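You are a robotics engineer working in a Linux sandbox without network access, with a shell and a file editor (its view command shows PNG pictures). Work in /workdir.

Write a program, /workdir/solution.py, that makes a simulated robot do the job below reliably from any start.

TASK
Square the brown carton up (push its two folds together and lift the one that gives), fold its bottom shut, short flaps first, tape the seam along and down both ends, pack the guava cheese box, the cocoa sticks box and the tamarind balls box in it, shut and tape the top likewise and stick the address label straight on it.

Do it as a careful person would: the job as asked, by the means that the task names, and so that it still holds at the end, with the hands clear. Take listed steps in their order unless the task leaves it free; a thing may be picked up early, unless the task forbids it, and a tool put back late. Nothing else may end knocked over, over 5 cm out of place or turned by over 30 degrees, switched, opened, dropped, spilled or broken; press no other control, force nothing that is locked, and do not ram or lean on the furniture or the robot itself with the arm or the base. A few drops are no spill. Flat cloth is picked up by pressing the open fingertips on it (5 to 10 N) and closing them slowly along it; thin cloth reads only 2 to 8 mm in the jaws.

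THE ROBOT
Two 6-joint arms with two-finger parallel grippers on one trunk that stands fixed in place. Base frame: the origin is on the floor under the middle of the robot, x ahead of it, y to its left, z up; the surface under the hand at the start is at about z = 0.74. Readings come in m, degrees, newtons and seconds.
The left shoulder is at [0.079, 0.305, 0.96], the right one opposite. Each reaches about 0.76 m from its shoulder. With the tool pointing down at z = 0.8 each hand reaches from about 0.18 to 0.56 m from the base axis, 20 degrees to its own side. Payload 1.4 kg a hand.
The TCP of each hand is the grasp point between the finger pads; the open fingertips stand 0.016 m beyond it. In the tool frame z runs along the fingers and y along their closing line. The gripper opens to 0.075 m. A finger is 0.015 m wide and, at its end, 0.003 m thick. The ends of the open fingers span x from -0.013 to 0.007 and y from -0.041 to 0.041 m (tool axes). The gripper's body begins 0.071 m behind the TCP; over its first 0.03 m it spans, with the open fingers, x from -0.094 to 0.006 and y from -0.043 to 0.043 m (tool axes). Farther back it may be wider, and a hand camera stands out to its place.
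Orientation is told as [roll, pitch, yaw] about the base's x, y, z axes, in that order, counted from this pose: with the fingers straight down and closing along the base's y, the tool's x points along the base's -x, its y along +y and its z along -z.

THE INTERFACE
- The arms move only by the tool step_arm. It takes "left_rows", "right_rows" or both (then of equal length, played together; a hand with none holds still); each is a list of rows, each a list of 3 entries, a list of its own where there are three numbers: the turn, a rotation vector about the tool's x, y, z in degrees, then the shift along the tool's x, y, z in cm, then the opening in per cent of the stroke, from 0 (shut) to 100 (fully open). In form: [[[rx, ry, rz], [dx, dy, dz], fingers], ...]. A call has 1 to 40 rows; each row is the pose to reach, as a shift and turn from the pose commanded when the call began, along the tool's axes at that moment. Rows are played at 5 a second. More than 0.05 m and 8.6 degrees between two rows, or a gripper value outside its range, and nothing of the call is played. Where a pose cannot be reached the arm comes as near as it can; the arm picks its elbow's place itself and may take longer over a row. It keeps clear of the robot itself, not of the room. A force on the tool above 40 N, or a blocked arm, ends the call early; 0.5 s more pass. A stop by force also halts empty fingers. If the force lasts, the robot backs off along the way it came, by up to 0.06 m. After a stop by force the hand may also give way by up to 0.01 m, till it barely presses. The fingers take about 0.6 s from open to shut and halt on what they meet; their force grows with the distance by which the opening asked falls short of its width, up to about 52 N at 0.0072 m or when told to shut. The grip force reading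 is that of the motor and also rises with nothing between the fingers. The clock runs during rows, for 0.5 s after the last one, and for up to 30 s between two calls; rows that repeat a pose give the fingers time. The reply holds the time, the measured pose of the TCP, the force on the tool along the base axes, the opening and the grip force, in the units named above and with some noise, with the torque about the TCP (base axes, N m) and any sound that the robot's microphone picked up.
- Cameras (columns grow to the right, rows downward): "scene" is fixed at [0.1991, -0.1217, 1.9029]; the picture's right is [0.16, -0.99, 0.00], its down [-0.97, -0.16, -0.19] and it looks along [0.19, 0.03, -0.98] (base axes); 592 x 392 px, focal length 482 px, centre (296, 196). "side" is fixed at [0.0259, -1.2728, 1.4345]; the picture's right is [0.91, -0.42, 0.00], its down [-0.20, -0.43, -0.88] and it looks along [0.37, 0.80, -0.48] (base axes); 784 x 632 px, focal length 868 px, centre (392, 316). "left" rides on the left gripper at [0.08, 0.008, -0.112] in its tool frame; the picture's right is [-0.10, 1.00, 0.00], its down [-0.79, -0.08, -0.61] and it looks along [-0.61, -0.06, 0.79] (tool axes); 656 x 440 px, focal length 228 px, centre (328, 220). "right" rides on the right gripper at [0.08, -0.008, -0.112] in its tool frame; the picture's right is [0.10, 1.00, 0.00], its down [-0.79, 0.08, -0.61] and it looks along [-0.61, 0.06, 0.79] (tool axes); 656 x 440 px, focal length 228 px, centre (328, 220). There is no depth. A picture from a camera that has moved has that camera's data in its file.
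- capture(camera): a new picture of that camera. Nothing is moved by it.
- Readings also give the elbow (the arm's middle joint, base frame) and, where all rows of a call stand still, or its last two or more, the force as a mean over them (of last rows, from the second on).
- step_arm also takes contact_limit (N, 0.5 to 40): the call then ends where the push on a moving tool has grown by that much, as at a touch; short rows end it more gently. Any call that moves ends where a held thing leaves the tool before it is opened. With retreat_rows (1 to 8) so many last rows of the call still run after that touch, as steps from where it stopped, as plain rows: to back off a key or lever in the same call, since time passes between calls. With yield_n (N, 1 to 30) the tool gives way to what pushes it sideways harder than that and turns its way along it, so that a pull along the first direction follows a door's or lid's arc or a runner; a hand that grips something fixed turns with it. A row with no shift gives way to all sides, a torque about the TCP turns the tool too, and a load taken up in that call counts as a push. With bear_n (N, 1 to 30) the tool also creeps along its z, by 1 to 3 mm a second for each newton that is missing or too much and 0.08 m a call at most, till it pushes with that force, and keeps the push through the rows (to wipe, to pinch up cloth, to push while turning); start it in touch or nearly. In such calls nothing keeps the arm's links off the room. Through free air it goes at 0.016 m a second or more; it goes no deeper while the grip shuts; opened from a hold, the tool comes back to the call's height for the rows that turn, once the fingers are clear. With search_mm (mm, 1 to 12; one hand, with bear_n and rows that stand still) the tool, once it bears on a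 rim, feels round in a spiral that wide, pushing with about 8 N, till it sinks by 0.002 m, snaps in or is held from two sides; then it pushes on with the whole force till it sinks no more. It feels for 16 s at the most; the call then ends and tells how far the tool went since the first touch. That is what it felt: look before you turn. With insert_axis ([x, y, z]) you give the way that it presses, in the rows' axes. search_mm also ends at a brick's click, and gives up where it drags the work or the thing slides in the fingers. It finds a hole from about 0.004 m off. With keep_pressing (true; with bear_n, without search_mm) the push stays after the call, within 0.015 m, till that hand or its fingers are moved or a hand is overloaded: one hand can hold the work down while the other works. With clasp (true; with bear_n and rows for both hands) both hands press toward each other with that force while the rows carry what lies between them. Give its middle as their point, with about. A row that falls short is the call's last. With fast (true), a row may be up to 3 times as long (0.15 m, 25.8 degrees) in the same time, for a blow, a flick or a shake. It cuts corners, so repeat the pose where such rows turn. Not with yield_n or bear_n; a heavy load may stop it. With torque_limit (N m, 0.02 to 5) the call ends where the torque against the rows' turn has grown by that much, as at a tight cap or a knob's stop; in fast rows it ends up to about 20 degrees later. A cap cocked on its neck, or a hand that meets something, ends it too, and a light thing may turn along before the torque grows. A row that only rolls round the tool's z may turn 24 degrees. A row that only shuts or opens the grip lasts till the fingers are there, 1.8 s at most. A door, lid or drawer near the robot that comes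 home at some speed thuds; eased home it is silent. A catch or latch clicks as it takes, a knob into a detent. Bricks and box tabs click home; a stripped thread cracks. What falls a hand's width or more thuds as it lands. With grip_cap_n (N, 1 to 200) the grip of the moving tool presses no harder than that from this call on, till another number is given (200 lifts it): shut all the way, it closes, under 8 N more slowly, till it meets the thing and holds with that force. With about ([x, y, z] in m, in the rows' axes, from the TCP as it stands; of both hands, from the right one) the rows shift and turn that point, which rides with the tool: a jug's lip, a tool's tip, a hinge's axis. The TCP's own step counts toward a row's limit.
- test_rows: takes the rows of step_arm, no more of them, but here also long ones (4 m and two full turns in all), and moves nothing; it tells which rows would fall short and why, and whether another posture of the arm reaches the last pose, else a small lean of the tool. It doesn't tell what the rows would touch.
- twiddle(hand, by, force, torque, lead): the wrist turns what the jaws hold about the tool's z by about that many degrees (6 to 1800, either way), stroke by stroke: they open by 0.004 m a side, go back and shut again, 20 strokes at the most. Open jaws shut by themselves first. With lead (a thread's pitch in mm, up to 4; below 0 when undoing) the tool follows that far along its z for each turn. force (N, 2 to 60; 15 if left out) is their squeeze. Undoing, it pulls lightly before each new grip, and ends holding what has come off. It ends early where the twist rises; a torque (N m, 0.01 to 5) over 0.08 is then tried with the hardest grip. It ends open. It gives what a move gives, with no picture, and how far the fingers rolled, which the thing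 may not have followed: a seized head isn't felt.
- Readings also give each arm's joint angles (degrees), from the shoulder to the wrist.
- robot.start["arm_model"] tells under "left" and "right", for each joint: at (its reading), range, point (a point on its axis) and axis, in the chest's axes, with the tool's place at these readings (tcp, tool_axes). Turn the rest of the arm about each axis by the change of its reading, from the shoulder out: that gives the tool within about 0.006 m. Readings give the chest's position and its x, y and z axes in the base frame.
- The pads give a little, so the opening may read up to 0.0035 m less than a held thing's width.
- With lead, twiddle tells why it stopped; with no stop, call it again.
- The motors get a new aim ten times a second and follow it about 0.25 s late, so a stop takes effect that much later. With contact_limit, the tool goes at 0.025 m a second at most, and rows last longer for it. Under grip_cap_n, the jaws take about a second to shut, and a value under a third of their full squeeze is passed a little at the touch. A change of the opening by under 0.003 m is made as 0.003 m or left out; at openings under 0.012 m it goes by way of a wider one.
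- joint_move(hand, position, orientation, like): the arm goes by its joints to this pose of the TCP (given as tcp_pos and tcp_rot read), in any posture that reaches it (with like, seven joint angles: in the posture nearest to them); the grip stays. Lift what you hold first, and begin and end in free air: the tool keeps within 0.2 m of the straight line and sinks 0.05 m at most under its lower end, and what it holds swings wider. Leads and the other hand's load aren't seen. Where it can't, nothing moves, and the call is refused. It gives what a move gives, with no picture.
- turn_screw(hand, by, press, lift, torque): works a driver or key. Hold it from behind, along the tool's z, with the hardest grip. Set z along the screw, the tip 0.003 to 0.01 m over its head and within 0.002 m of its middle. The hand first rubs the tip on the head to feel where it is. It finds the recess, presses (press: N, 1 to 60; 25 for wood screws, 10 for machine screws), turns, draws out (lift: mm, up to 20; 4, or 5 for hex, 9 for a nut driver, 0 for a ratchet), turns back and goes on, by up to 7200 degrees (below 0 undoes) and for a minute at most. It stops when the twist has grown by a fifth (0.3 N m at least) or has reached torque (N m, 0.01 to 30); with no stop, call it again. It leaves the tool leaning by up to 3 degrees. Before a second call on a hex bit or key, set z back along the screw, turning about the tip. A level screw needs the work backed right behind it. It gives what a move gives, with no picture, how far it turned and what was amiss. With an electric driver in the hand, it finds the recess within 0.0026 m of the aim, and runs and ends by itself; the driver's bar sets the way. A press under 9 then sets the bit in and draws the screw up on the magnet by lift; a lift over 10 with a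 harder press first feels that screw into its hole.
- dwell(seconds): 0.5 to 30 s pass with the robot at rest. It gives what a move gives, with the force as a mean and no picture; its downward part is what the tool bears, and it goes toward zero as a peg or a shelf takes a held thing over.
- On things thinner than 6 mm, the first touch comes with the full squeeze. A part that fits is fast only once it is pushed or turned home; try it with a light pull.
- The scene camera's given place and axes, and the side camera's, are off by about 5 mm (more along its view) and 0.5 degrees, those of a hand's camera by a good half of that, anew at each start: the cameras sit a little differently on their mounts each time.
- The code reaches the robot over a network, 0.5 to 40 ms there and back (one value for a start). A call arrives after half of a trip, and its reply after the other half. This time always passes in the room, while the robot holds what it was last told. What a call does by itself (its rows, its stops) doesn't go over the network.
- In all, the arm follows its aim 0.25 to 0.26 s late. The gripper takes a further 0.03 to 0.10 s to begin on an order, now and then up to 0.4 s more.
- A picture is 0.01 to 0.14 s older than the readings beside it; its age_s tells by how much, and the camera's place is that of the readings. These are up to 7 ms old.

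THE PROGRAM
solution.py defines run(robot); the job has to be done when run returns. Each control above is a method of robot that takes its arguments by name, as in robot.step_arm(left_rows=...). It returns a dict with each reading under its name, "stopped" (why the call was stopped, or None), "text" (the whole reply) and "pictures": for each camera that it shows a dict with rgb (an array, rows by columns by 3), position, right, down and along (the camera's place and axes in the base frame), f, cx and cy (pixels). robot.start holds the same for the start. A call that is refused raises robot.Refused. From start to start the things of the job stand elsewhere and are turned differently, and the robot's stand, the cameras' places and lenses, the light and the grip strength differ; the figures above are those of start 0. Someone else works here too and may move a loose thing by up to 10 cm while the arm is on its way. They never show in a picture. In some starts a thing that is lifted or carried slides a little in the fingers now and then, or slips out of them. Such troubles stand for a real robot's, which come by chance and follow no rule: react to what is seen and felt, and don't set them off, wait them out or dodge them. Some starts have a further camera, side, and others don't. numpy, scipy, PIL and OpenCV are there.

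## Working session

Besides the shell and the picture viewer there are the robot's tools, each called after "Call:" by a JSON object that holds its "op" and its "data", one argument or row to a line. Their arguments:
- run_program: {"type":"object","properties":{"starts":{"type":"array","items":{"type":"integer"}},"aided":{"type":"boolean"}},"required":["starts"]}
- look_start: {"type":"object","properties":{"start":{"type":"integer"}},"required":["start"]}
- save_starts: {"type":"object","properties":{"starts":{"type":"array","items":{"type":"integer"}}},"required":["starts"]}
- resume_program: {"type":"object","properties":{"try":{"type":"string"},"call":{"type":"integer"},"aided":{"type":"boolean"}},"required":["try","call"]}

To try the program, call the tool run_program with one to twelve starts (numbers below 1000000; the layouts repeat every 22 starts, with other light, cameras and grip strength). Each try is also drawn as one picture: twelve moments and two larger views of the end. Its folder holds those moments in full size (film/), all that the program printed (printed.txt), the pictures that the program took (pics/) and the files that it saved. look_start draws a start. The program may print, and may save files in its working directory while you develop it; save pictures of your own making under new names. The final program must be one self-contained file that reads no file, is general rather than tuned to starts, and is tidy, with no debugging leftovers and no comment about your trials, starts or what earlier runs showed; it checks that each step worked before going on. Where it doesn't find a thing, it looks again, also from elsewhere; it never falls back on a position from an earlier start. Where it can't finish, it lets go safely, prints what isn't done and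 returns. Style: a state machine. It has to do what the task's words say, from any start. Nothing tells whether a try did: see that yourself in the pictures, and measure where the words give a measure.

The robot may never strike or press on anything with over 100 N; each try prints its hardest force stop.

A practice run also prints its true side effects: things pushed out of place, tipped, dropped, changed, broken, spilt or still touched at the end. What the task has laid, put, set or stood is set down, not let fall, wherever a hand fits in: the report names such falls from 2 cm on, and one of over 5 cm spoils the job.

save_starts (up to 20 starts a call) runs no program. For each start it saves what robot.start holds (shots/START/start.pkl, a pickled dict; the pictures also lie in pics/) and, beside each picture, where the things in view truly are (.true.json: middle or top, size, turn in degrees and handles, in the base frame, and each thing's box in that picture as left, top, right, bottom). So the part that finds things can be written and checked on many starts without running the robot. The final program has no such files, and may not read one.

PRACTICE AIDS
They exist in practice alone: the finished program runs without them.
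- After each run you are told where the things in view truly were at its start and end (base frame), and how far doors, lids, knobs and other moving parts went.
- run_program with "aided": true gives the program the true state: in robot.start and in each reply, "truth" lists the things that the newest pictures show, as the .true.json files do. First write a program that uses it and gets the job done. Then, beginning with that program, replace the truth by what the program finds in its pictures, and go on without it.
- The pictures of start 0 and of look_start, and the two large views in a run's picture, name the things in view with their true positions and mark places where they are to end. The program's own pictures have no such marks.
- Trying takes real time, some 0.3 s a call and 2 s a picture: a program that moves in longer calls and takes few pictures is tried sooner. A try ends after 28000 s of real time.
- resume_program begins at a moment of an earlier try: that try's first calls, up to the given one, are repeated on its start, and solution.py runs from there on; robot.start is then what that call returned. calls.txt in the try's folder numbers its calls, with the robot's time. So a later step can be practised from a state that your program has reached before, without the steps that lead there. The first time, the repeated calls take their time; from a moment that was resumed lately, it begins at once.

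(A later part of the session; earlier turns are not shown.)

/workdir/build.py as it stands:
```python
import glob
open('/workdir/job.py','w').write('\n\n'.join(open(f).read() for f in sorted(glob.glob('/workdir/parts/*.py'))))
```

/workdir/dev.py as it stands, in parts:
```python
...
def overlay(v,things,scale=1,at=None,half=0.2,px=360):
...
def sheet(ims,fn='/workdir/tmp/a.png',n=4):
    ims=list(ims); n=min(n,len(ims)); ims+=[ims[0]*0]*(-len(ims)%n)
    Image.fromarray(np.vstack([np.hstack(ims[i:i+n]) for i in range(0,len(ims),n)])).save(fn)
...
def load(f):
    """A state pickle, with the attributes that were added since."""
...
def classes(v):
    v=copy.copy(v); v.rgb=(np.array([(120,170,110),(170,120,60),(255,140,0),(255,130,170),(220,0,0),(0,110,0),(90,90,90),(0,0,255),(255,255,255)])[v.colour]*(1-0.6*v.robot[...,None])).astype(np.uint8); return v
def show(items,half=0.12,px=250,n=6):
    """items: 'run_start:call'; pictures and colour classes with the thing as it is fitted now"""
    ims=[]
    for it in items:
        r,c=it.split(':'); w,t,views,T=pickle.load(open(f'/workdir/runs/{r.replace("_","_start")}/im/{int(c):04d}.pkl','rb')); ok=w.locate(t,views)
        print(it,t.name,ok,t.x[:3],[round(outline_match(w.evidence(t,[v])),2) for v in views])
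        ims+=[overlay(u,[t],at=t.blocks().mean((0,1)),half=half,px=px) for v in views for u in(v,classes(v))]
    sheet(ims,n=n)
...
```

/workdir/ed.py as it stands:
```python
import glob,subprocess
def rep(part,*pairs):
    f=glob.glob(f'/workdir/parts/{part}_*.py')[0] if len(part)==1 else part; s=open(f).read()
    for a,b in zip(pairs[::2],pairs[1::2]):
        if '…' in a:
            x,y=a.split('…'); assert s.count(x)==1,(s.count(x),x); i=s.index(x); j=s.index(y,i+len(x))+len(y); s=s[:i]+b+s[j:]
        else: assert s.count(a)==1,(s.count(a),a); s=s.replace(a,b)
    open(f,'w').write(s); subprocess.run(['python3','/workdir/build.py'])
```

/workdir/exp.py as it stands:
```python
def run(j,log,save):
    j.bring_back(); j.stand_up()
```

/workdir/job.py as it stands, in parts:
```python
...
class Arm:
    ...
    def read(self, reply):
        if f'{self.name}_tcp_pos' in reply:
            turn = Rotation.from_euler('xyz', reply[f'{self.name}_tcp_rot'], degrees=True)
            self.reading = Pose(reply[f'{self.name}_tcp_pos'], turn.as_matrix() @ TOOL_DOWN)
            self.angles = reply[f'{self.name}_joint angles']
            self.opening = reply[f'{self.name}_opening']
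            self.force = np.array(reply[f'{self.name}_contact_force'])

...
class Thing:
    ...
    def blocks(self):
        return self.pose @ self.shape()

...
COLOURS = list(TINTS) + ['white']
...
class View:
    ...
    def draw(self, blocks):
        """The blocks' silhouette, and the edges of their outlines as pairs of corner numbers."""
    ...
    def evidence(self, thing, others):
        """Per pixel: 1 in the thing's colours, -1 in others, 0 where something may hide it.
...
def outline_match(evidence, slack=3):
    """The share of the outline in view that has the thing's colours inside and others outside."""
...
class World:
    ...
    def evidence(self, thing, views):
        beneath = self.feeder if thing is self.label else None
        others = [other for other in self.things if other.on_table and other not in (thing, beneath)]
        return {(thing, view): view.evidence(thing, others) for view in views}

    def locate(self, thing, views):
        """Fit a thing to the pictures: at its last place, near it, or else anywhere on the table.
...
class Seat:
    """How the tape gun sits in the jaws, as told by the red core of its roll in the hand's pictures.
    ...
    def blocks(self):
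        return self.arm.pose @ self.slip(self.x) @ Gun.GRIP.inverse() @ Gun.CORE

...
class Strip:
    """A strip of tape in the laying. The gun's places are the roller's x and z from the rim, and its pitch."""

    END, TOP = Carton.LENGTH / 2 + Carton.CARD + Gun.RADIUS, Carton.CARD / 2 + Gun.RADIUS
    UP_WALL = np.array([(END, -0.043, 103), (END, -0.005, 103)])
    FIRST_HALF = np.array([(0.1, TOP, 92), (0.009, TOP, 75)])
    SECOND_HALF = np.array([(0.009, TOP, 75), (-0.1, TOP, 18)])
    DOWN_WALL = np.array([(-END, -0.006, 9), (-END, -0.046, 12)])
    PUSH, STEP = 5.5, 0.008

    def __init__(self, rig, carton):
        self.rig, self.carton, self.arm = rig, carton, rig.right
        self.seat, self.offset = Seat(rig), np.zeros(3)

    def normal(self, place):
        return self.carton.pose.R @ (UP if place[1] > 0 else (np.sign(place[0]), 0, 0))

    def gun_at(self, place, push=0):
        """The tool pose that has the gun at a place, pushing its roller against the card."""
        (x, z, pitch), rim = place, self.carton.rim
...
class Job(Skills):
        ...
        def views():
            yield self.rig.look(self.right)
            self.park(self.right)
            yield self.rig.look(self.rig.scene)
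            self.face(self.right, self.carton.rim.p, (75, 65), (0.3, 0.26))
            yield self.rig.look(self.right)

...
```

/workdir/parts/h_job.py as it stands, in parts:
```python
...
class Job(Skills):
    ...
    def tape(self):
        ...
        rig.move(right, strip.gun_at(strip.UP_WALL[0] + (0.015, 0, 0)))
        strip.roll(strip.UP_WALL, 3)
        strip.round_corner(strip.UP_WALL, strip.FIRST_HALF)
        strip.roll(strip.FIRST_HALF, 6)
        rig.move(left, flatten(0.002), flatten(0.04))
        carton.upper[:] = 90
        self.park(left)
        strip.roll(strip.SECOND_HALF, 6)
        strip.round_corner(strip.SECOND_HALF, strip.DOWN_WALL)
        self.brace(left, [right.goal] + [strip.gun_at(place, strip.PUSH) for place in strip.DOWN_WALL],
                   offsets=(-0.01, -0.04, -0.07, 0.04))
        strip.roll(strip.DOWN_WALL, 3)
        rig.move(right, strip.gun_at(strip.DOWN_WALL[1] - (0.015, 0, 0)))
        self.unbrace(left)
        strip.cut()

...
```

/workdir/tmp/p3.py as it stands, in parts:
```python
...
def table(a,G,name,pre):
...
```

View /workdir/tmp/a.png

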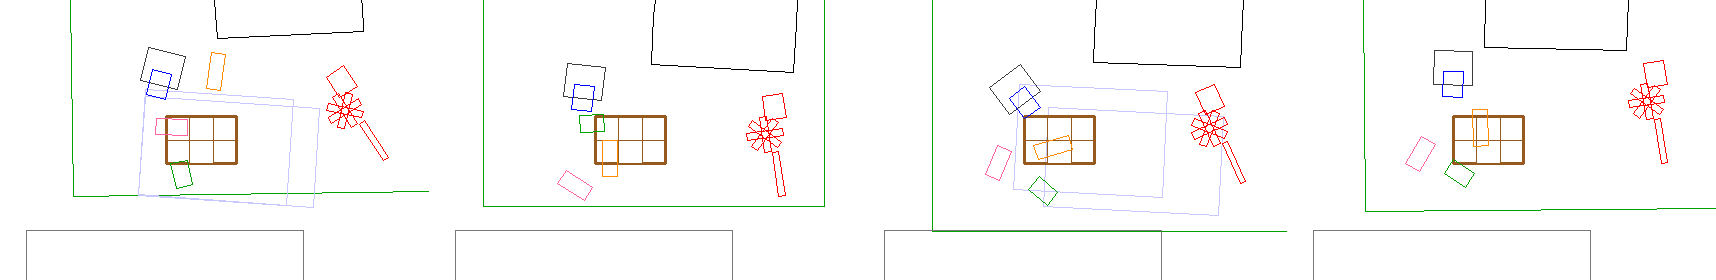

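```bash
cd /workdir && cat > _t.py <<'EOF'
from ed import rep
rep('g', """    DOWN_WALL = np.array([(-END, -0.006, 9), (-END, -0.046, 12)])
""", "",
"""        self.seat, self.offset = Seat(rig), np.zeros(3)
""", """        self.seat, self.offset = Seat(rig), np.zeros(3)

    @property
    def down_wall(self):
        \"\"\"The last stretch. Close to the robot the handle stays higher, or the wrist would meet its stand.\"\"\"
        return np.array([(-self.END, -0.006, 9), (-self.END, -0.046, np.interp(self.carton.x[0], (0.38, 0.415), (23, 12)))])
""")
s=open('parts/h_job.py').read().replace('strip.DOWN_WALL','strip.down_wall'); open('parts/h_job.py','w').write(s)
EOF
python3 _t.py; python3 build.py; ./R 136_start33 660 "" "put the tape gun back"; cat harness.py
```

```text
/workdir/runs/136_start33/st/660.pkl
"""Dev wrapper: runs job.STATES with logging, overlays, pickles and resume."""
import os,sys,glob,pickle,traceback,time,json
from dev import *
CFG=json.load(open('/workdir/cfg.json'))
def log(*a):
    with open('log.txt','a') as f: print(*a,file=f)
class Spy:
    def __init__(s,robot): s.r=robot; s.start=robot.start; s.Refused=robot.Refused; s.n=0; s.t=robot.start['time']; s.truth={}; s.fresh=set()
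    def __getattr__(s,name):
        def f(**kw):
            try: r=getattr(s.r,name)(**kw)
            except s.Refused as e: log('   REFUSED',name,e); raise
            s.n+=1; s.t=r.get('time',s.t)
            if name!='capture': s.fresh=set()
            else:
                for t in r.get('truth') or []: k=t['name'].replace('brown carton ',''); s.truth[k]=t; s.fresh.add(k)
            h=[l for l in r['text'].splitlines() if l.startswith('heard')]
            if r.get('stopped') or h not in ([],['heard: rip']) or 'out of reach' in r['text']: log(f'   [{s.n}]',r.get('stopped') or '',*h,*[l[:200] for l in r['text'].splitlines() if 'out of reach' in l])
            return r
        return f
def carton_truth(spy):
    t={k:v for k,v in spy.truth.items() if k in spy.fresh}; g=lambda n:t.get(n,{}).get('now',np.nan); c=t.get('brown carton',{})
    P=[(np.array(t[a]['pivot'])+t[b]['pivot'])/2 for a,b in(('front top flap','back bottom flap'),('back top flap','front bottom flap'),('left top flap','right bottom flap'),('right top flap','left bottom flap')) if a in t and b in t]
    f=lambda l:' '.join(f'{v:.0f}' for v in l)
    return f"mid {np.mean(P,0) if P else None} yaw {c.get('yaw')} wall {g('left wall'):.1f} botLFRB {f([g(x+' bottom flap') for x in('left','front','right','back')])} top {f([g(x+' top flap') for x in('left','front','right','back')])}"
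def instrument(spy):
    os.makedirs('im',exist_ok=True); os.makedirs('st',exist_ok=True)
    locate=World.locate
    def loc(w,thing,views,*a,**k):
        before=thing.x.copy()
        if len(views)<=3 or thing is w.boxes[-1]: pickle.dump((w,thing,views,spy.truth),open(f'im/{spy.n:04d}.pkl','wb'))
        ok=locate(w,thing,views,*a,**k)
        if len(views)>3 and ok: return ok
        tr=''
        if thing is w.carton: tr=carton_truth(spy)
        elif thing in true_xy(spy.truth,w): tr=true_xy(spy.truth,w)[thing]
        ag=outline_match(w.evidence(thing,views))
        if len(views)>1 or not ok: log(f'  [{spy.n}] {thing.name[:5]} {"" if ok else "LOST"} {ag:.2f}',thing.x[:2],f'{thing.x[2]:.1f}','|',tr)
        if 1<len(views)<=3: sheet([overlay(v,[thing],at=thing.blocks().mean((0,1)),half=0.22 if thing in(w.carton,w.gun) else 0.12,px=300) for v in views],f'im/{spy.n:04d}.png')
        return ok
    World.locate=loc; fs=World.fit_shape
    def fit_shape(w,views):
        r=fs(w,views); log(f'      shape {outline_match(w.evidence(w.carton,views)):.2f}',w.carton.x[:2],' '.join(f'{v:.0f}' for v in w.carton.x[2:])); return r
    World.fit_shape=fit_shape
    def peek(j,tag='',cams=('side','scene')):
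        ims=[]
        for c in cams:
            if c in spy.start['pictures'] or c!='side' or getattr(j,'has_side',0):
                p=spy.capture(camera=c)['pictures'][c]; v=View(p,{'left':j.left,'right':j.right}.get(c) or Mount(),j.rig.arms,{})
                ims.append(overlay(v,[],at=j.carton.middle.p+(0,0,0.03),half=0.24,px=300))
        sheet(ims,f'im/{spy.n:04d}p.png')
        log(f'  [{spy.n}] peek {tag}',carton_truth(spy),*[f'{a.name[0]} err {((a.pose@TIP-a.goal@TIP)*1e3).round()} F {a.force.round()}' for a in j.rig.arms])
    Job.peek=peek; job.log=log; rl=Strip.roll
    def roll(s,st,rips):
        try: rl(s,st,rips)
        finally: log(f'  [{spy.n}] roll',(s.offset*1e3).round(),s.rig.heard.count('rip'),'of',rips,f'seat {(s.seat.x-s.seat.first)[0]*1e3:.0f} {s.seat.x[3]:.1f}')
    Strip.roll=roll; ke=Skills.seems_moved; ft=job.fit
    def keep_eye_on(j,thing,arm):
        def fit(priors,ev,*a):
            ft(priors,ev,*a); (s,v),=ev; d=norm(s.x[:2]-thing.x[:2])*1e3; g=(agreement(ev,thing.pose@inner_points(thing)[None])<-0.2).mean()
            if d>5 or g>0.2 or abs(s.x[2]-thing.x[2])>4: log(f'  [{spy.n}] eye {thing.name[:5]} {d:.0f} mm {s.x[2]-thing.x[2]:.0f} deg gone {g:.2f}'); sheet([overlay(v,[s])],f'im/{spy.n:04d}e.png')
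        job.fit=fit
        try: return ke(j,thing,arm)
        finally: job.fit=ft
    Skills.seems_moved=keep_eye_on
    mt=Rig.move_together
    def stepwise(rig,ways,*a,**k):
        t=next(t for t in traceback.extract_stack()[::-1] if t.filename.endswith(('job.py','exp.py')) and t.name!='move'); n=len(next(iter(ways.values())))
        every=CFG.get('step',{}).get(t.name)
        if not every:
            mt(rig,ways,*a,**k)
            if t.name=='swing':
                b=spy.job.carton.base.inverse(); log('     swing',*[f'{a.name[0]} lag {(b.R@a.lag*1e3).round()}' for a in rig.arms])
                if CFG.get('swing'): spy.job.peek('',('side','scene','left','right'))
            return
        for i in range(0,n,every):
            mt(rig,{arm:w[i:i+every] for arm,w in ways.items()},*a,**k); spy.job.peek(f'{t.name}:{t.lineno}/{min(i+every,n)}',CFG.get('cams',['side']))
    Rig.move_together=stepwise
def run(robot):
    spy=Spy(robot); instrument(spy); k=0
    if robot.start['time']>0:
        j,k,spy.n,spy.truth=load(CFG['resume']); j.rig.robot=spy
        k=[n for n,*_ in job.STATES].index(CFG.get('state') or k)
    else: j=Job(spy); j.has_side='side' in robot.start['pictures']
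    fails=0; rounds=0; spy.job=j
    def save(name):
        j.rig.robot=None; pickle.dump((j,name,spy.n,spy.truth),open(f'st/{spy.n}.pkl','wb')); j.rig.robot=spy
    if CFG.get('exp'):
        import exp
        try: exp.run(j,log,save)
        except Exception: log(traceback.format_exc()[-600:])
        return save('survey the table')
    class Stop(Exception): pass
    def wrap(name,f):
        def step(j):
            nonlocal fails
            save(name)
            if name==CFG.get('stop'): raise Stop
            log(f'[{spy.n}] t={spy.t:.0f} {name}')
            try: f(j)
            except Moved as e: log('   again:',e); raise
            except Trouble as e:
                log('   TROUBLE:',e,[f'{t.name}:{t.lineno}' for t in traceback.extract_tb(e.__traceback__)[1:]]); fails+=1; j.peek('trouble',('side','scene','left','right'))
                if fails>CFG.get('fails',0): raise Stop
                raise
            if f is Job.survey: log('   ',errs(spy.truth,j.world))
        return name,step
    job.STATES[:]=[wrap(*s) for s in job.STATES]; job.print=log; t0=time.time()
    try: j.run(k)
    except Stop: pass
    except Exception: log(traceback.format_exc())
    log(f'[{spy.n}] t={spy.t:.0f} end, real {time.time()-t0:.0f} cpu {time.process_time():.0f}')
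```

Call:
{"op": "resume_program", "data": {
  "try": "136_start33",
  "call": 660,
  "aided": true
}}

```text
start 33: the program ran to its end; ended at 1172 s after 102 calls; force stops 0; side effects: parcel gun is still touched; picture: runs/137_start33/film.png
truly, at the start (base frame, m): guava cheese box middle [0.287, 0.057, 0.756], turned 58.0 degrees; brown carton inside top [0.359, -0.213, 0.813], turned -76.0 degrees; cocoa sticks box middle [0.369, -0.049, 0.758], turned 0.0 degrees; tamarind balls box middle [0.476, 0.006, 0.759], turned -87.0 degrees; address label middle [0.559, 0.033, 0.815], turned -96.0 degrees; brown carton front bottom flap middle [0.319, -0.223, 0.742], turned to 0.0 degrees (shut 90.0, open 0.0); brown carton left bottom flap middle [0.314, -0.188, 0.748], turned to 0.0 degrees (shut 90.0, open 0.0); brown carton back bottom flap middle [0.352, -0.359, 0.751], turned to 0.0 degrees (shut 90.0, open 0.0); brown carton left wall middle [0.394, -0.168, 0.748], turned to 2.0 degrees (shut 90.0, open 0.0); brown carton right bottom flap middle [0.364, -0.392, 0.744], turned to -0.0 degrees (shut 90.0, open 0.0); brown carton back wall middle [0.436, -0.338, 0.751], turned to 178.0 degrees (shut 90.0, open 0.0); brown carton left top flap middle [0.474, -0.148, 0.748], turned to 0.0 degrees (shut 90.0, open 0.0); brown carton front top flap middle [0.486, -0.181, 0.742], turned to 0.0 degrees (shut 90.0, open 0.0); brown carton back top flap middle [0.52, -0.317, 0.751], turned to 0.0 degrees (shut 90.0, open 0.0); brown carton right top flap middle [0.524, -0.352, 0.744], turned to -0.0 degrees (shut 90.0, open 0.0); red tape gun middle [0.406, -0.53, 0.769], turned 8.0 degrees
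truly, at the end (base frame, m): brown carton middle [0.313, -0.125, 0.792], turned 92.0 degrees; guava cheese box middle [0.372, -0.179, 0.763], turned 1.0 degrees; brown carton inside top [0.385, -0.122, 0.748], turned 92.0 degrees; cocoa sticks box middle [0.383, -0.062, 0.765], turned 5.0 degrees; tamarind balls box middle [0.359, -0.12, 0.762], turned 2.0 degrees; address label middle [0.559, 0.033, 0.815], turned -96.0 degrees; red tape gun middle [0.378, 0.1, 1.05], turned -84.0 degrees; brown carton right top flap middle [0.382, -0.05, 0.839], turned to 90.0 degrees (shut 90.0, open 0.0); brown carton right wall middle [0.381, -0.014, 0.792], turned to 89.2 degrees (shut 90.0, open 0.0); brown carton back top flap middle [0.421, -0.119, 0.843], turned to 90.3 degrees (shut 90.0, open 0.0); brown carton front top flap middle [0.349, -0.123, 0.843], turned to 90.3 degrees (shut 90.0, open 0.0); brown carton right bottom flap middle [0.382, -0.05, 0.745], turned to 89.7 degrees (shut 90.0, open 0.0); brown carton back wall middle [0.456, -0.117, 0.792], turned to 90.8 degrees (shut 90.0, open 0.0); label feeder middle [0.597, 0.029, 0.777], turned -96.0 degrees; brown carton left top flap middle [0.387, -0.192, 0.839], turned to 90.0 degrees (shut 90.0, open 0.0); brown carton back bottom flap middle [0.421, -0.119, 0.742], turned to 90.0 degrees (shut 90.0, open 0.0)
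truly, parts that move: brown carton front bottom flap turns from 90 (shut) to 0 (open) degrees: 0 at the start, -1.8 to 90.3 on the way, 90 at the end; brown carton left bottom flap turns from 90 (shut) to 0 (open) degrees: 0 at the start, 0 to 91.9 on the way, 89.7 at the end; brown carton back bottom flap turns from 90 (shut) to 0 (open) degrees: 0 at the start, -4.7 to 90.3 on the way, 90 at the end; brown carton left wall turns from 90 (shut) to 0 (open) degrees: 2 at the start, 2 to 135 on the way, 89.2 at the end; brown carton right bottom flap turns from 90 (shut) to 0 (open) degrees: -0 at the start, -0 to 96.6 on the way, 89.7 at the end; brown carton back wall turns from 90 (shut) to 0 (open) degrees: 178 at the start, 45 to 178 on the way, 90.8 at the end; brown carton left top flap turns from 90 (shut) to 0 (open) degrees: 0 at the start, 0 to 93.5 on the way, 90 at the end; brown carton front top flap turns from 90 (shut) to 0 (open) degrees: 0 at the start, -2.1 to 90.3 on the way, 90.3 at the end
```

```bash
cd /workdir; ./G; for s in 52 32 34 33; do S=$s N=400 W=190 I="t=.*(pack|room)|held thing|tamar|guava|cocoa|TROUB|thud" ./G 136 | grep -B3 -A4 "held thing" | grep -v -E "While|TROUBLE: stopped"; done
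```

```text
== runs/137_start33
[660] t=1041 tape the top
 [664] tape .80 [.424 -.632] 22.2 | [.426 -.631 23]
 [678] brown .96 [.386 -.125] -88.4 | [.385 -.121 .792] 92.0 w89.2 b _ _ 90 90 top 87 50 87 42
 [695] roll [0 -0 0] 3 of 3 seat 0 .1
 [716] roll [0 -0 -2] 6 of 6 seat 1 1.3
 [742] roll [0 -0 -2] 6 of 6 seat 2 1.0
 [757] roll [-0 3 -2] 3 of 3 seat 2 .8
 [762] heard: snap
[762] t=1172 end, real 264 cpu 14
 [524] eye tamar 2 mm 1 deg gone .72
 [527] tamar LOST .41 [.369 .079] 59.0 | [.358 .082 60]
 [536] tamar .79 [.37 .08] 58.4 | [.358 .082 60]
 [544] stopped in row 5 (right hand): the held thing left the tool; the commanded pose is now the measured one
 [555] heard: thud
[557] t=926 pack the first box
 [562] tamar LOST .00 [.37 .08] 58.4 | [.334 .062 61]
 [566] tamar LOST .00 [.37 .08] 58.4 | [.334 .062 61]
 [475] cocoa .91 [.331 .079] -30.6 | [.339 .08 -30]
[492] t=826 pack the third box
 [499] tamar .71 [.482 .129] -78.1 | [.49 .128 -77]
 [507] stopped in row 3 (left hand): the held thing left the tool; the commanded pose is now the measured one
[520] t=861 pack the third box
 [530] tamar .68 [.478 .125] -82.9 | [.485 .124 -82]
 [538] stopped in row 3 (left hand): the held thing left the tool; the commanded pose is now the measured one
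[551] t=899 pack the third box
 [561] tamar .69 [.473 .12] -89.7 | [.481 .119 -89]
 [577] tamar .78 [.332 .081] 29.1 | [.339 .081 29]
 again: the tamarind balls box has been brought within reach
 again: the cocoa sticks box has moved
[98] t=158 make room
 [102] cocoa .90 [.597 .113] 70.6 | [.597 .11 -110]
 [110] stopped in row 3 (left hand): the held thing left the tool; the commanded pose is now the measured one
[123] t=185 make room
 [128] cocoa .90 [.587 .118] 70.4 | [.588 .115 -110]
 [144] cocoa .91 [.352 .241] -60.0 | [.352 .239 120]
[161] t=236 make room
 [73] cocoa .90 [.373 -.053] .2 | [.369 -.049 0]
 [89] cocoa .92 [.27 .179] 59.6 | [.265 .183 60]
 [95] tamar .86 [.48 -0] -87.8 | [.476 .006 -87]
 [104] stopped in row 1 (right hand): the held thing left the tool; the commanded pose is now the measured one
[117] t=199 make room
 [122] tamar .74 [.484 -.003] -90.1 | [.48 .003 -89]
 [138] tamar .82 [.389 .205] -89.5 | [.385 .209 -89]
[155] t=248 make room
```

```bash
cd /workdir && S=52 N=400 W=210 ./G 136 | grep -E "tamar|tama\(|t=.*(pack|room)|544|55[0-9]|54[0-9]|While" | head -40; ./M 136_52:527,536,548,562
```

```text
 tape(7,-2,-.7) addr(11,-3,-1.0) brow(10,-3,-.5) guav(12,-1,-.4) coco(13,-1,-.9) tama(12,-2,-.2)
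[47] t=85 make room
[65] t=137 make room
 [71] brown .96 [.549 -.123] 6.3 | [.537 -.12 .746] 7.0 w2.0 b 0 0 -0 0 top 0 0 _ 0
While trying to square the carton up: the left hand does not reach the fold.
[482] t=791 pack the first box
 [488] tamar .82 [.472 .123] 88.1 | [.46 .125 89]
 [504] tamar .82 [.371 .079] 60.3 | [.358 .082 60]
 again: the tamarind balls box has been brought within reach
[504] t=816 pack the first box
 [511] tamar LOST .17 [.371 .079] 60.3 | [.358 .082 60]
 [520] tamar .82 [.369 .079] 59.0 | [.358 .082 60]
 [524] eye tamar 2 mm 1 deg gone .72
 [527] tamar LOST .41 [.369 .079] 59.0 | [.358 .082 60]
 [536] tamar .79 [.37 .08] 58.4 | [.358 .082 60]
 [544] stopped in row 5 (right hand): the held thing left the tool; the commanded pose is now the measured one
 [548] peek trouble [.414 -.113 .792] 91.0 w_ b 90 90 90 90 top _ 1 15 -0 l err [-3 -0 -2] F [-0 -0 0] r err [0 0 0] F [-1 -2 0]
While trying to pack the first box: stopped in row 5 (right hand): the held thing left the tool; the commanded pose is now the measured one.
 [555] heard: thud
[557] t=926 pack the first box
 [562] tamar LOST .00 [.37 .08] 58.4 | [.334 .062 61]
 [566] tamar LOST .00 [.37 .08] 58.4 | [.334 .062 61]
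 [575] tamar LOST .00 [.37 .08] 58.4 | [.334 .062 61]
 TROUBLE: the tamarind balls box is not to be seen ['pack:2308', 'take:1333', 'approach:1306', 'find:1290']
While trying to pack the first box: the tamarind balls box is not to be seen.
[579] t=961 pack the first box
 [584] tamar LOST .00 [.37 .08] 58.4 | [.334 .062 61]
 [588] tamar LOST .00 [.37 .08] 58.4 | [.334 .062 61]
 [597] tamar LOST .00 [.37 .08] 58.4 | [.334 .062 61]
 TROUBLE: the tamarind balls box is not to be seen ['pack:2308', 'take:1333', 'approach:1306', 'find:1290']
While trying to pack the first box: the tamarind balls box is not to be seen.
[601] t=998 pack the first box
 [606] tamar LOST .00 [.37 .08] 58.4 | [.334 .062 61]
 [610] tamar LOST .00 [.37 .08] 58.4 | [.334 .062 61]
 [619] tamar LOST .00 [.37 .08] 58.4 | [.334 .062 61]
 TROUBLE: the tamarind balls box is not to be seen ['pack:2308', 'take:1333', 'approach:1306', 'find:1290']
```

View /workdir/tmp/a.png

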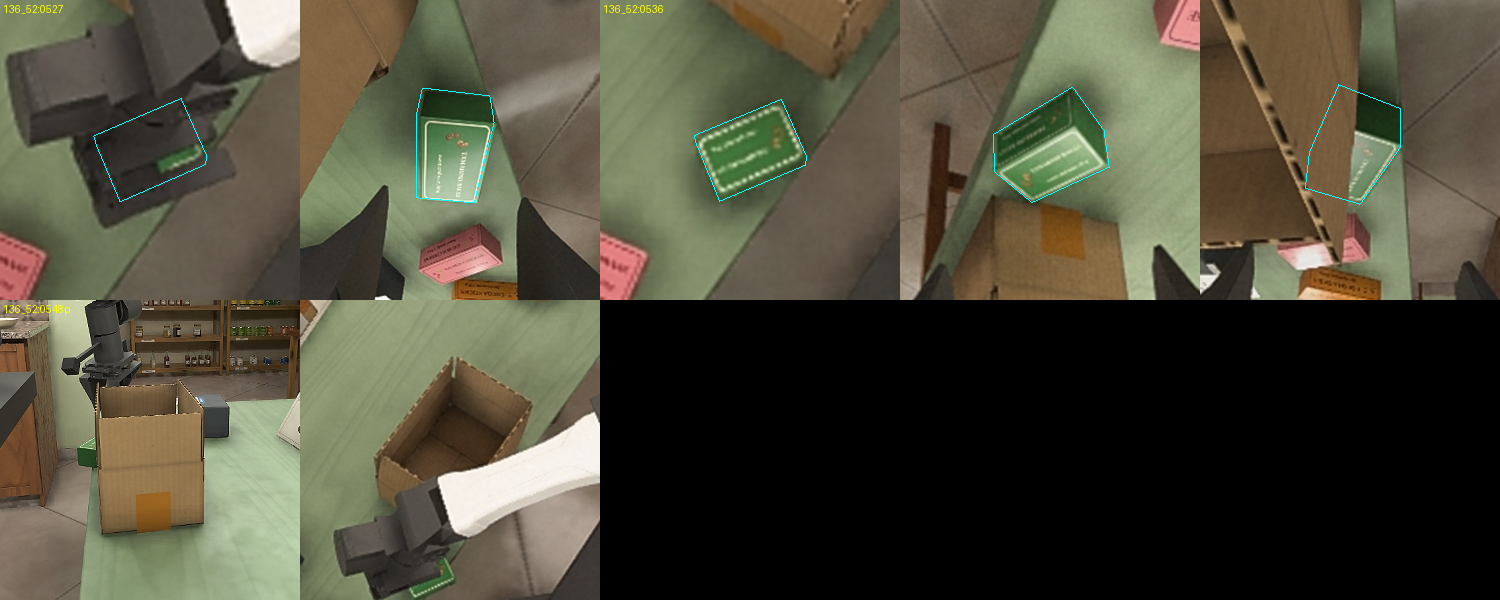

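```bash
cd /workdir && cat parts/d_vision.py
```

```text
# ------------------------------------------------------------------------------ vision

# Tints as log(red / green) and log(blue / green), counted from the table's own.
TINTS = {'table': [(0, 0), (-0.02, -0.1)],
         'card': [(0.36, -0.12), (0.31, -0.04), (0.42, -0.28)],
         'orange': [(0.55, -0.55), (0.62, -1.0), (0.7, -1.6)],
         'pink': [(0.45, 0.25), (0.68, 0.29), (0.95, 0.36)],
         'red': [(0.95, 0.12), (1.4, 0.05)],
         'green': [(-0.17, -0.06), (-0.3, -0.22), (-0.55, -0.4)],
         'grey': [(0.12, 0.24), (0.19, 0.17)],
         'blue': [(-0.15, 0.5)]}
COLOURS = list(TINTS) + ['white']
FINGERTIPS = np.array([(0.005, -0.0394, 0.016), (0.005, 0.0394, 0.016)])


class Mount:
    """The calibration of a fixed camera: its shift and its turn."""

    def __init__(self):
        self.x = np.zeros(6)
        self.sigma = np.array([0.005, 0.005, 0.01, 0.5, 0.5, 0.5])


class View:
    """One picture, sorted into colours, with the camera's pose and the arms' bulk at that time."""

    def __init__(self, picture, owner, arms, table_tints):
        self.rgb, self.owner = np.asarray(picture['rgb']), owner
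        self.size = self.rgb.shape[:2]
        self.focal, self.centre = picture['f'], np.array([picture['cx'], picture['cy']]) - 0.5
        axes = np.column_stack([picture['right'], picture['down'], picture['along']])
        self.told = Pose(picture['position'], Rotation.from_matrix(axes).as_matrix())
        self.postures = {arm: (arm.joints(arm.footing.inverse() @ arm.pose) - arm.x[:6], arm.opening)
                         for arm in arms}
        if owner in arms:
            self.told = owner.reading.inverse() @ self.told
        self.colour = self.sort_colours(table_tints.setdefault(owner, []))
        self.robot = None
        self.mask_robot()

    @property
    def mount(self):
        return self.told @ Pose(self.owner.x[-6:-3], rotation(self.owner.x[-3:]))

    @property
    def pose(self):
        if self.owner not in self.postures:
            return self.mount
        arm = self.owner
        return arm.footing @ arm.tool(self.postures[arm][0] + arm.x[:6]) @ self.mount

    def project(self, points, pose=None):
        """The pixels of points, and their depths."""
        local = (pose or self.pose).inverse() @ points
        depth = local[..., 2]
        return self.centre + self.focal * local[..., :2] / np.maximum(depth, 0.01)[..., None], depth

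    def on_table(self, pixels):
        """Where the rays of pixels meet the table's plane."""
        pose = self.pose
        rays = np.c_[(pixels - self.centre) / self.focal, np.ones(len(pixels))] @ pose.R.T
        return pose.p + rays * (TABLE - pose.p[2]) / np.minimum(rays[:, 2:], -1e-3)

    def sort_colours(self, known_tints):
        logs = np.log(cv2.GaussianBlur(self.rgb.astype(np.float32), (0, 0), 0.7) + 4)
        tint = logs[..., [0, 2, 1]] - logs[..., 1:2] * (1, 1, 0)
        rows, columns = np.mgrid[:self.size[0]:4, :self.size[1]:4].reshape(2, -1)
        sample, spots = tint[rows, columns], self.on_table(np.c_[columns, rows])
        green = ((np.abs(spots[:, :2] - (0.45, -0.2)) < (0.14, 0.45)).all(1)
                 & (sample[:, 0] < 0.01) & (sample[:, :2].sum(1) < -0.18))
        if green.sum() > 150:
            known_tints.append(np.median(sample[green], 0))
        if not known_tints:
            return np.full(self.size, COLOURS.index('blue'))
        tint -= np.median(known_tints, 0)
        kinds = [(k, shade) for k, shades in enumerate(TINTS.values()) for shade in shades]
        distances = [(tint[..., 0] - u) ** 2 + 0.6 * (tint[..., 1] - v) ** 2 for _, (u, v) in kinds]
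        colour = np.array([k for k, _ in kinds])[np.argmin(distances, 0)]
        colour[(colour == COLOURS.index('grey')) & (tint[..., 2] > 0.05)] = COLOURS.index('white')
        colour[(colour == COLOURS.index('table')) & (tint[..., 2] < -1.15)] = COLOURS.index('grey')
        return colour.astype(np.uint8)

    def shows(self, colour):
        return (self.colour == COLOURS.index(colour)).astype(np.uint8)

    def mask_robot(self):
        self.robot = np.zeros(self.size, np.uint8)
        for arm, (q, opening) in self.postures.items():
            balls = arm.balls(q + arm.x[:6], opening)
            for pixel, depth, radius in zip(*self.project(balls[:, :3]), balls[:, 3]):
                if depth > radius + 0.03:
                    slant = math.hypot(self.focal, norm(pixel - self.centre))
                    cv2.circle(self.robot, pixel.round().astype(int).tolist(),
                               int(slant * (radius + 0.004) / depth) + 2, 1, -1)

    def draw(self, blocks):
        """The blocks' silhouette, and the edges of their outlines as pairs of corner numbers."""
        mask, edges = np.zeros(self.size, np.uint8), []
        for k, (pixels, depths) in enumerate(zip(*self.project(blocks))):
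            if depths.min() > 0.02:
                hull = cv2.convexHull(pixels.astype(np.float32), returnPoints=False).ravel()
                cv2.fillConvexPoly(mask, (pixels[hull] * 16).round().astype(np.int32), 1, shift=4)
                edges += zip(8 * k + hull, 8 * k + np.roll(hull, -1))
        return mask, np.array(edges, int).reshape(-1, 2)

    def evidence(self, thing, others):
        """Per pixel: 1 in the thing's colours, -1 in others, 0 where something may hide it.

        Thin print on it is passed over, and white amid its colours counts half, as a gleam.
        """
        weights = np.array([thing.colours.get(name, -1) for name in COLOURS], np.float32)
        shown = cv2.morphologyEx(weights[self.colour], cv2.MORPH_CLOSE, np.ones((5, 5)))
        shown += np.float32((shown == 0) & (cv2.blur(np.float32(shown == 1), (61, 61)) > 0.05)) / 2
        hidden = self.robot.copy()
        for other in others:
            hidden |= cv2.dilate(self.draw(other.bulk())[0], np.ones((3, 3)))
        return shown * (1 - hidden)

    def outline(self, thing):
        """Pixels round a thing's silhouette, as a function that follows the thing, and their normals."""
        mask, edges = self.draw(thing.blocks())
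        corners = self.project(thing.blocks().reshape(-1, 3))[0]
        counts = np.minimum(norm(corners[edges[:, 1]] - corners[edges[:, 0]]) / 3, 25).astype(int)
        first, last = np.repeat(edges, counts, 0).T
        share = np.concatenate([[]] + [(np.arange(n) + 0.5) / n for n in counts])[:, None]
        outward = unit(corners[last] - corners[first])[:, ::-1] * (1, -1)

        def samples():
            points = thing.blocks().reshape(-1, 3)
            return self.project(points[first] * (1 - share) + points[last] * share)[0]

        outer = look_up(mask, samples() + 2 * outward) == 0
        return lambda: samples()[outer], outward[outer]

    def outline_term(self, thing, evidence, reach):
        """Match the thing's outline to colour steps within reach; gives the misfit's function."""
        samples, outward = self.outline(thing)
        pixels = samples()
        steps = np.arange(-reach - 3, reach + 3) + 0.5
        profile = look_up(evidence, pixels[:, None] + steps[:, None] * outward[:, None])
        windows = np.lib.stride_tricks.sliding_window_view(profile, 6, axis=1)
        contrast = windows @ np.repeat([1 / 6, -1 / 6], 3)
        offsets = np.arange(-reach, reach + 1)
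        best = (contrast - 0.15 * np.abs(offsets) / reach).argmax(1)
        each = np.arange(len(best))
        found = pixels + outward * (offsets[best] + windows[each, best].sum(1) / 2)[:, None]
        good = contrast[each, best] > 0.65
        if good.sum() < 4:
            return None
        return lambda: ((samples() - found) * outward).sum(1)[good]


def look_up(image, pixels):
    """Interpolate an image at a row or at rows of pixels; 0 outside of it."""
    if not pixels.size:
        return np.zeros(pixels.shape[:-1])
    rows = pixels.astype(np.float32).reshape(-1, *pixels.shape[-2:])
    return cv2.remap(image, rows, None, cv2.INTER_LINEAR).reshape(pixels.shape[:-1])


def improve(priors, terms, tolerance):
    """One robust Gauss-Newton step on the x of all that priors names.

    Each term is a function that gives misfits in pixels, with what it depends on.
    """
    slots = [(item, k) for item in priors for k in np.flatnonzero(item.sigma)]
    normal = np.eye(len(slots))
    slope = np.array([(item.x[k] - priors[item][k]) / item.sigma[k] for item, k in slots])
    for function, depends in terms:
        misfit = function()
        jacobian = np.zeros((len(misfit), len(slots)))
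        for column, (item, k) in enumerate(slots):
            if item in depends:
                item.x[k] += 1e-3 * item.sigma[k]
                jacobian[:, column] = (function() - misfit) / 1e-3
                item.x[k] -= 1e-3 * item.sigma[k]
        weighted = jacobian.T / (tolerance + misfit ** 2 / tolerance) ** 2
        normal += weighted @ jacobian
        slope += weighted @ misfit
    for (item, k), step in zip(slots, np.linalg.solve(normal, slope)):
        item.x[k] -= step * item.sigma[k]


def fit(priors, evidence, reaches, extra_terms=()):
    """Fit outlines from coarse to fine; evidence holds an image for each (thing, view)."""
    for reach in reaches:
        terms = [(view.outline_term(thing, image, reach), (thing, view.owner))
                 for (thing, view), image in evidence.items()]
        improve(priors, [term for term in terms if term[0]] + list(extra_terms), reach / 2.5)


def inner_points(thing, count=90):
    """Points spread through the thing, in its own frame."""
    random, parts = np.random.default_rng(0), thing.shape()
    edges = parts[:, [4, 2, 1]] - parts[:, :1]
    volumes = norm(edges).prod(1)
    chosen = random.choice(len(parts), count, p=volumes / volumes.sum())
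    return parts[chosen, 0] + np.einsum('ni,nij->nj', random.random((count, 3)), edges[chosen])


def agreement(evidence, points):
    """How well each point of some rows of points lies in the thing's colours, from -1 to 1."""
    total, seen = 0, 0
    for (_, view), image in evidence.items():
        pixels, depths = view.project(points)
        values = look_up(image, pixels) * (depths > 0.03)
        total, seen = total + values, seen + np.abs(values)
    return total / np.maximum(seen, 1)


def outline_match(evidence, slack=3):
    """The share of the outline in view that has the thing's colours inside and others outside."""
    matches, seen = 0, 10
    for (thing, view), image in evidence.items():
        samples, outward = view.outline(thing)
        inside, outside = (look_up(image, samples() + step * outward) for step in (-slack, slack))
        matches += ((inside > 0.4) & (outside < -0.4)).sum()
        seen += (np.abs(inside * outside) > 0.16).sum()
    return matches / seen


def is_there(thing, evidence):
    """Whether the pictures speak for the thing's place, and less against it."""
    votes = agreement(evidence, thing.pose @ inner_points(thing)[None])
    return (votes > 0.2).mean() > max(0.25, 1.2 * (votes < -0.2).mean())


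def is_gone(thing, evidence):
    return (agreement(evidence, thing.pose @ inner_points(thing)[None]) < -0.2).mean() > 0.4


def search(thing, evidence, spots, yaws):
    """Put the thing at the spot and the yaw that agree best with the pictures."""
    points = inner_points(thing)
    scores = np.array([agreement(evidence, spots[:, None] + points @ rz(yaw).T).mean(1) for yaw in yaws])
    k, spot = np.unravel_index(scores.argmax(), scores.shape)
    thing.put(Pose(spots[spot], rz(yaws[k])))


def grid(centre, half_x, half_y, step):
    """Spots on the table round a centre."""
    x, y = np.mgrid[-half_x:half_x + 1e-6:step, -half_y:half_y + 1e-6:step].reshape(2, -1)
    return np.c_[x + centre[0], y + centre[1], np.full(len(x), TABLE)]


def fingertip_term(views):
    """Ties a hand's camera to the open fingers, whose tips stand still in all of its pictures."""
    view = views[0]
    shade = np.median([other.rgb[..., 1] for other in views], 0).astype(np.float32)
    patch = np.dstack(np.meshgrid(np.arange(-20, 20, 0.25), np.arange(-16, 32, 0.25)))
    tips = []
    for expected in view.project(FINGERTIPS, view.told)[0]:
        values = look_up(shade, expected + patch)
        dark, light = np.percentile(values, 4), np.median(values[:80])
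        if dark > 0.75 * light:
            raise Trouble(f'the {view.owner.name} camera does not show the fingers')
        finger = (expected + patch)[largest_patch(values < (dark + light) / 2)]
        top = finger[:, 1].min()
        tips.append((finger[finger[:, 1] < top + 2, 0].mean(), top))
    return lambda: np.tile((view.project(FINGERTIPS, view.mount)[0] - tips).ravel(), 10), (view.owner,)
```

```bash
cd /workdir && grep -E "LOST|eye" runs/13[1-6]_start*/log.txt | grep -v "LOST 0.00" | cut -c6-120 | head -30; cat > _t.py <<'EOF'
from dev import *
ims=[]
for it in sys.argv[1:]:
    r,c=it.split(':'); w,t,views,T=pickle.load(open(f'/workdir/runs/{r.replace("_","_start")}/im/{int(c):04d}.pkl','rb'))
    v=views[-1]; ims+=[overlay(u,[t],at=t.blocks().mean((0,1)),half=0.08,px=260) for u in(v,classes(v))]
sheet(ims,n=6)
EOF
python3 _t.py $(grep -E "tamar LOST" runs/136_start*/log.txt | grep -v "LOST 0.00" | sed -E 's/runs.136_start([0-9]+).*\[([0-9]+)\] tamar.*/136_\1:\2/' | head -6)
```

```text
132_start27/log.txt:  [79] eye cocoa 2 mm 5 deg gone 0.00
136_start32/log.txt:  [75] eye tape  6 mm -3 deg gone 0.00
136_start32/log.txt:  [782] eye tape  7 mm -2 deg gone 0.00
136_start34/log.txt:  [75] eye tamar 1 mm 0 deg gone 0.33
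136_start34/log.txt:  [95] eye cocoa 56 mm -0 deg gone 0.58
136_start34/log.txt:  [607] eye tamar 1 mm 0 deg gone 0.43
136_start34/log.txt:  [866] eye tape  5 mm -2 deg gone 0.00
136_start35/log.txt:  [99] eye tape  9 mm -3 deg gone 0.01
136_start35/log.txt:  [220] brown LOST 0.16 [ 0.419 -0.124] -99.6 | mid [ 0.417 -0.076  0.814] yaw -100.0 wall 92.4
136_start35/log.txt:  [512] eye tamar 3 mm -3 deg gone 0.26
136_start35/log.txt:  [522] tamar LOST 0.15 [0.31 0.06] 60.0 | [   0.305    0.068 -120.   ]
136_start35/log.txt:  [538] eye tamar 1 mm 0 deg gone 0.61
136_start35/log.txt:  [541] tamar LOST 0.56 [0.312 0.067] 60.3 | [   0.305    0.068 -120.   ]
136_start36/log.txt:  [95] eye tape  6 mm -2 deg gone 0.00
136_start36/log.txt:  [99] eye tape  9 mm -3 deg gone 0.00
136_start36/log.txt:  [473] eye tamar 2 mm 0 deg gone 0.44
136_start36/log.txt:  [705] eye tape  9 mm -3 deg gone 0.00
136_start38/log.txt:  [537] eye tamar 1 mm -2 deg gone 0.26
136_start39/log.txt:  [473] eye tamar 1 mm 0 deg gone 0.29
136_start39/log.txt:  [494] tamar LOST 0.55 [0.327 0.082] 59.4 | [   0.318    0.085 -120.   ]
136_start39/log.txt:  [507] eye tamar 3 mm 0 deg gone 0.70
136_start39/log.txt:  [510] tamar LOST 0.43 [0.326 0.085] 59.7 | [   0.318    0.085 -120.   ]
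136_start40/log.txt:  [333] eye tape  6 mm -2 deg gone 0.00
136_start40/log.txt:  [337] eye tape  6 mm -2 deg gone 0.00
136_start40/log.txt:  [545] tamar LOST 0.10 [0.27 0.14] 60.0 | [ 0.275  0.136 59.   ]
136_start40/log.txt:  [558] eye tamar 2 mm -1 deg gone 0.64
136_start40/log.txt:  [561] tamar LOST 0.50 [0.27  0.137] 60.6 | [ 0.275  0.136 59.   ]
136_start40/log.txt:  [801] eye tape  7 mm -2 deg gone 0.00
136_start43/log.txt:  [95] eye tape  7 mm -2 deg gone 0.00
136_start43/log.txt:  [683] eye tamar 1 mm -0 deg gone 0.41
```

View /workdir/tmp/a.png

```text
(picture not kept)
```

```bash
cd /workdir && head -30 parts/a_geometry.py; cp _t.py tmp/cls.py; cat > _t.py <<'EOF'
from ed import rep
rep('d', """        return colour.astype(np.uint8)

    def shows""", """        colour[(colour == COLOURS.index('table')) & within_print(logs[..., 0])] = COLOURS.index('green')
        return colour.astype(np.uint8)

    def shows""",
"""def look_up(image, pixels):""", """def within_print(brightness):
    \"\"\"What thin bright lines enclose. Only its printed frame tells the green box's gleam from the table.\"\"\"
    lines = cv2.morphologyEx(brightness, cv2.MORPH_TOPHAT, np.ones((7, 7))) > 0.08
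    return ndimage.binary_opening(ndimage.binary_fill_holes(lines), iterations=6)


def look_up(image, pixels):""")
rep('a', "from scipy.spatial", "from scipy import ndimage\nfrom scipy.spatial")
EOF
python3 _t.py; cat > _t.py <<'EOF'
from dev import *
ims=[]; fp=[]; n=0; t0=0
for f in sorted(glob.glob('runs/136_start*/im/*.pkl')):
    w,t,views,T=pickle.load(open(f,'rb'))
    if len(views)>3 or (t.name[:3]!='tam' and int(f[-5])>1): continue
    before=outline_match(w.evidence(t,views))
    for v in views:
        t1=time.time(); logs = np.log(cv2.GaussianBlur(v.rgb.astype(np.float32), (0, 0), 0.7) + 4)
        m=(v.colour==0)&within_print(logs[...,0]); t0+=time.time()-t1; n+=1; v.colour[m]=COLOURS.index('green')
        out=m&(cv2.dilate(v.draw(w.boxes[2].blocks())[0],np.ones((25,25)))==0)
        if out.sum()>150 and w.boxes[2].on_table: fp.append((int(out.sum()),f[14:-4],v))
    if t.name[:3]=='tam':
        a=outline_match(w.evidence(t,views))
        if before<0.6 and a>0.01: print(f[14:-4],f'{before:.2f}>{a:.2f}',w.locate(t,views),end='; ')
fp.sort(key=lambda x:-x[0]); print(n,t0/n,len(fp),[x[:2] for x in fp[:8]])
if fp: sheet([cv2.resize(u.rgb,(400,270)) for _,_,v in fp[:4] for u in (v,classes(v))])
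EOF
python3 _t.py
```

```text
"""Make up a brown carton, pack three boxes in it, tape it shut and label it.

The job is a state machine (class Job). Things are found by fitting their outlines to the
pictures; the same fit calibrates the arms and the cameras. Lengths are in metres, angles in
degrees and forces in newtons.
"""
import collections
import copy
import functools
import heapq
import itertools
import math
import re

import cv2
import numpy as np
from scipy.spatial.transform import Rotation

TABLE = 0.74
UP = np.array([0.0, 0.0, 1.0])
TIP = np.array([0.0, 0.0, 0.016])
TOOL_DOWN = np.diag([-1.0, 1.0, -1.0])
RANDOM = np.random.default_rng(0)


class Trouble(Exception):
    """A step did not work; it may be tried again."""


class Moved(Trouble):
32/im/0499 0.60>0.77 True; 32/im/0530 0.25>0.24 True; 32/im/0561 0.29>0.21 True; 33/im/0122 0.21>0.21 True; 33/im/0138 0.44>0.44 True; 33/im/0581 0.12>0.12 True; 35/im/0069 0.13>0.14 True; 35/im/0506 0.45>0.45 True; 35/im/0522 0.15>0.35 True; 35/im/0531 0.43>0.51 True; 35/im/0536 0.45>0.64 True; 35/im/0541 0.56>0.84 True; 36/im/0053 0.54>0.62 True; 36/im/0471 0.18>0.36 True; 39/im/0471 0.52>0.73 True; 39/im/0487 0.32>0.39 True; 39/im/0494 0.55>0.82 True; 39/im/0510 0.43>0.74 True; 40/im/0545 0.10>0.20 True; 40/im/0561 0.50>0.77 True; 52/im/0511 0.17>0.38 True; 52/im/0527 0.41>0.67 True; 353 0.010123207616400787 51 [(1814, '52/im/0504'), (768, '43/im/0270'), (637, '34/im/0610'), (624, '43/im/0360'), (618, '34/im/0089'), (598, '35/im/0200'), (544, '52/im/0211'), (535, '52/im/0566')]
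```

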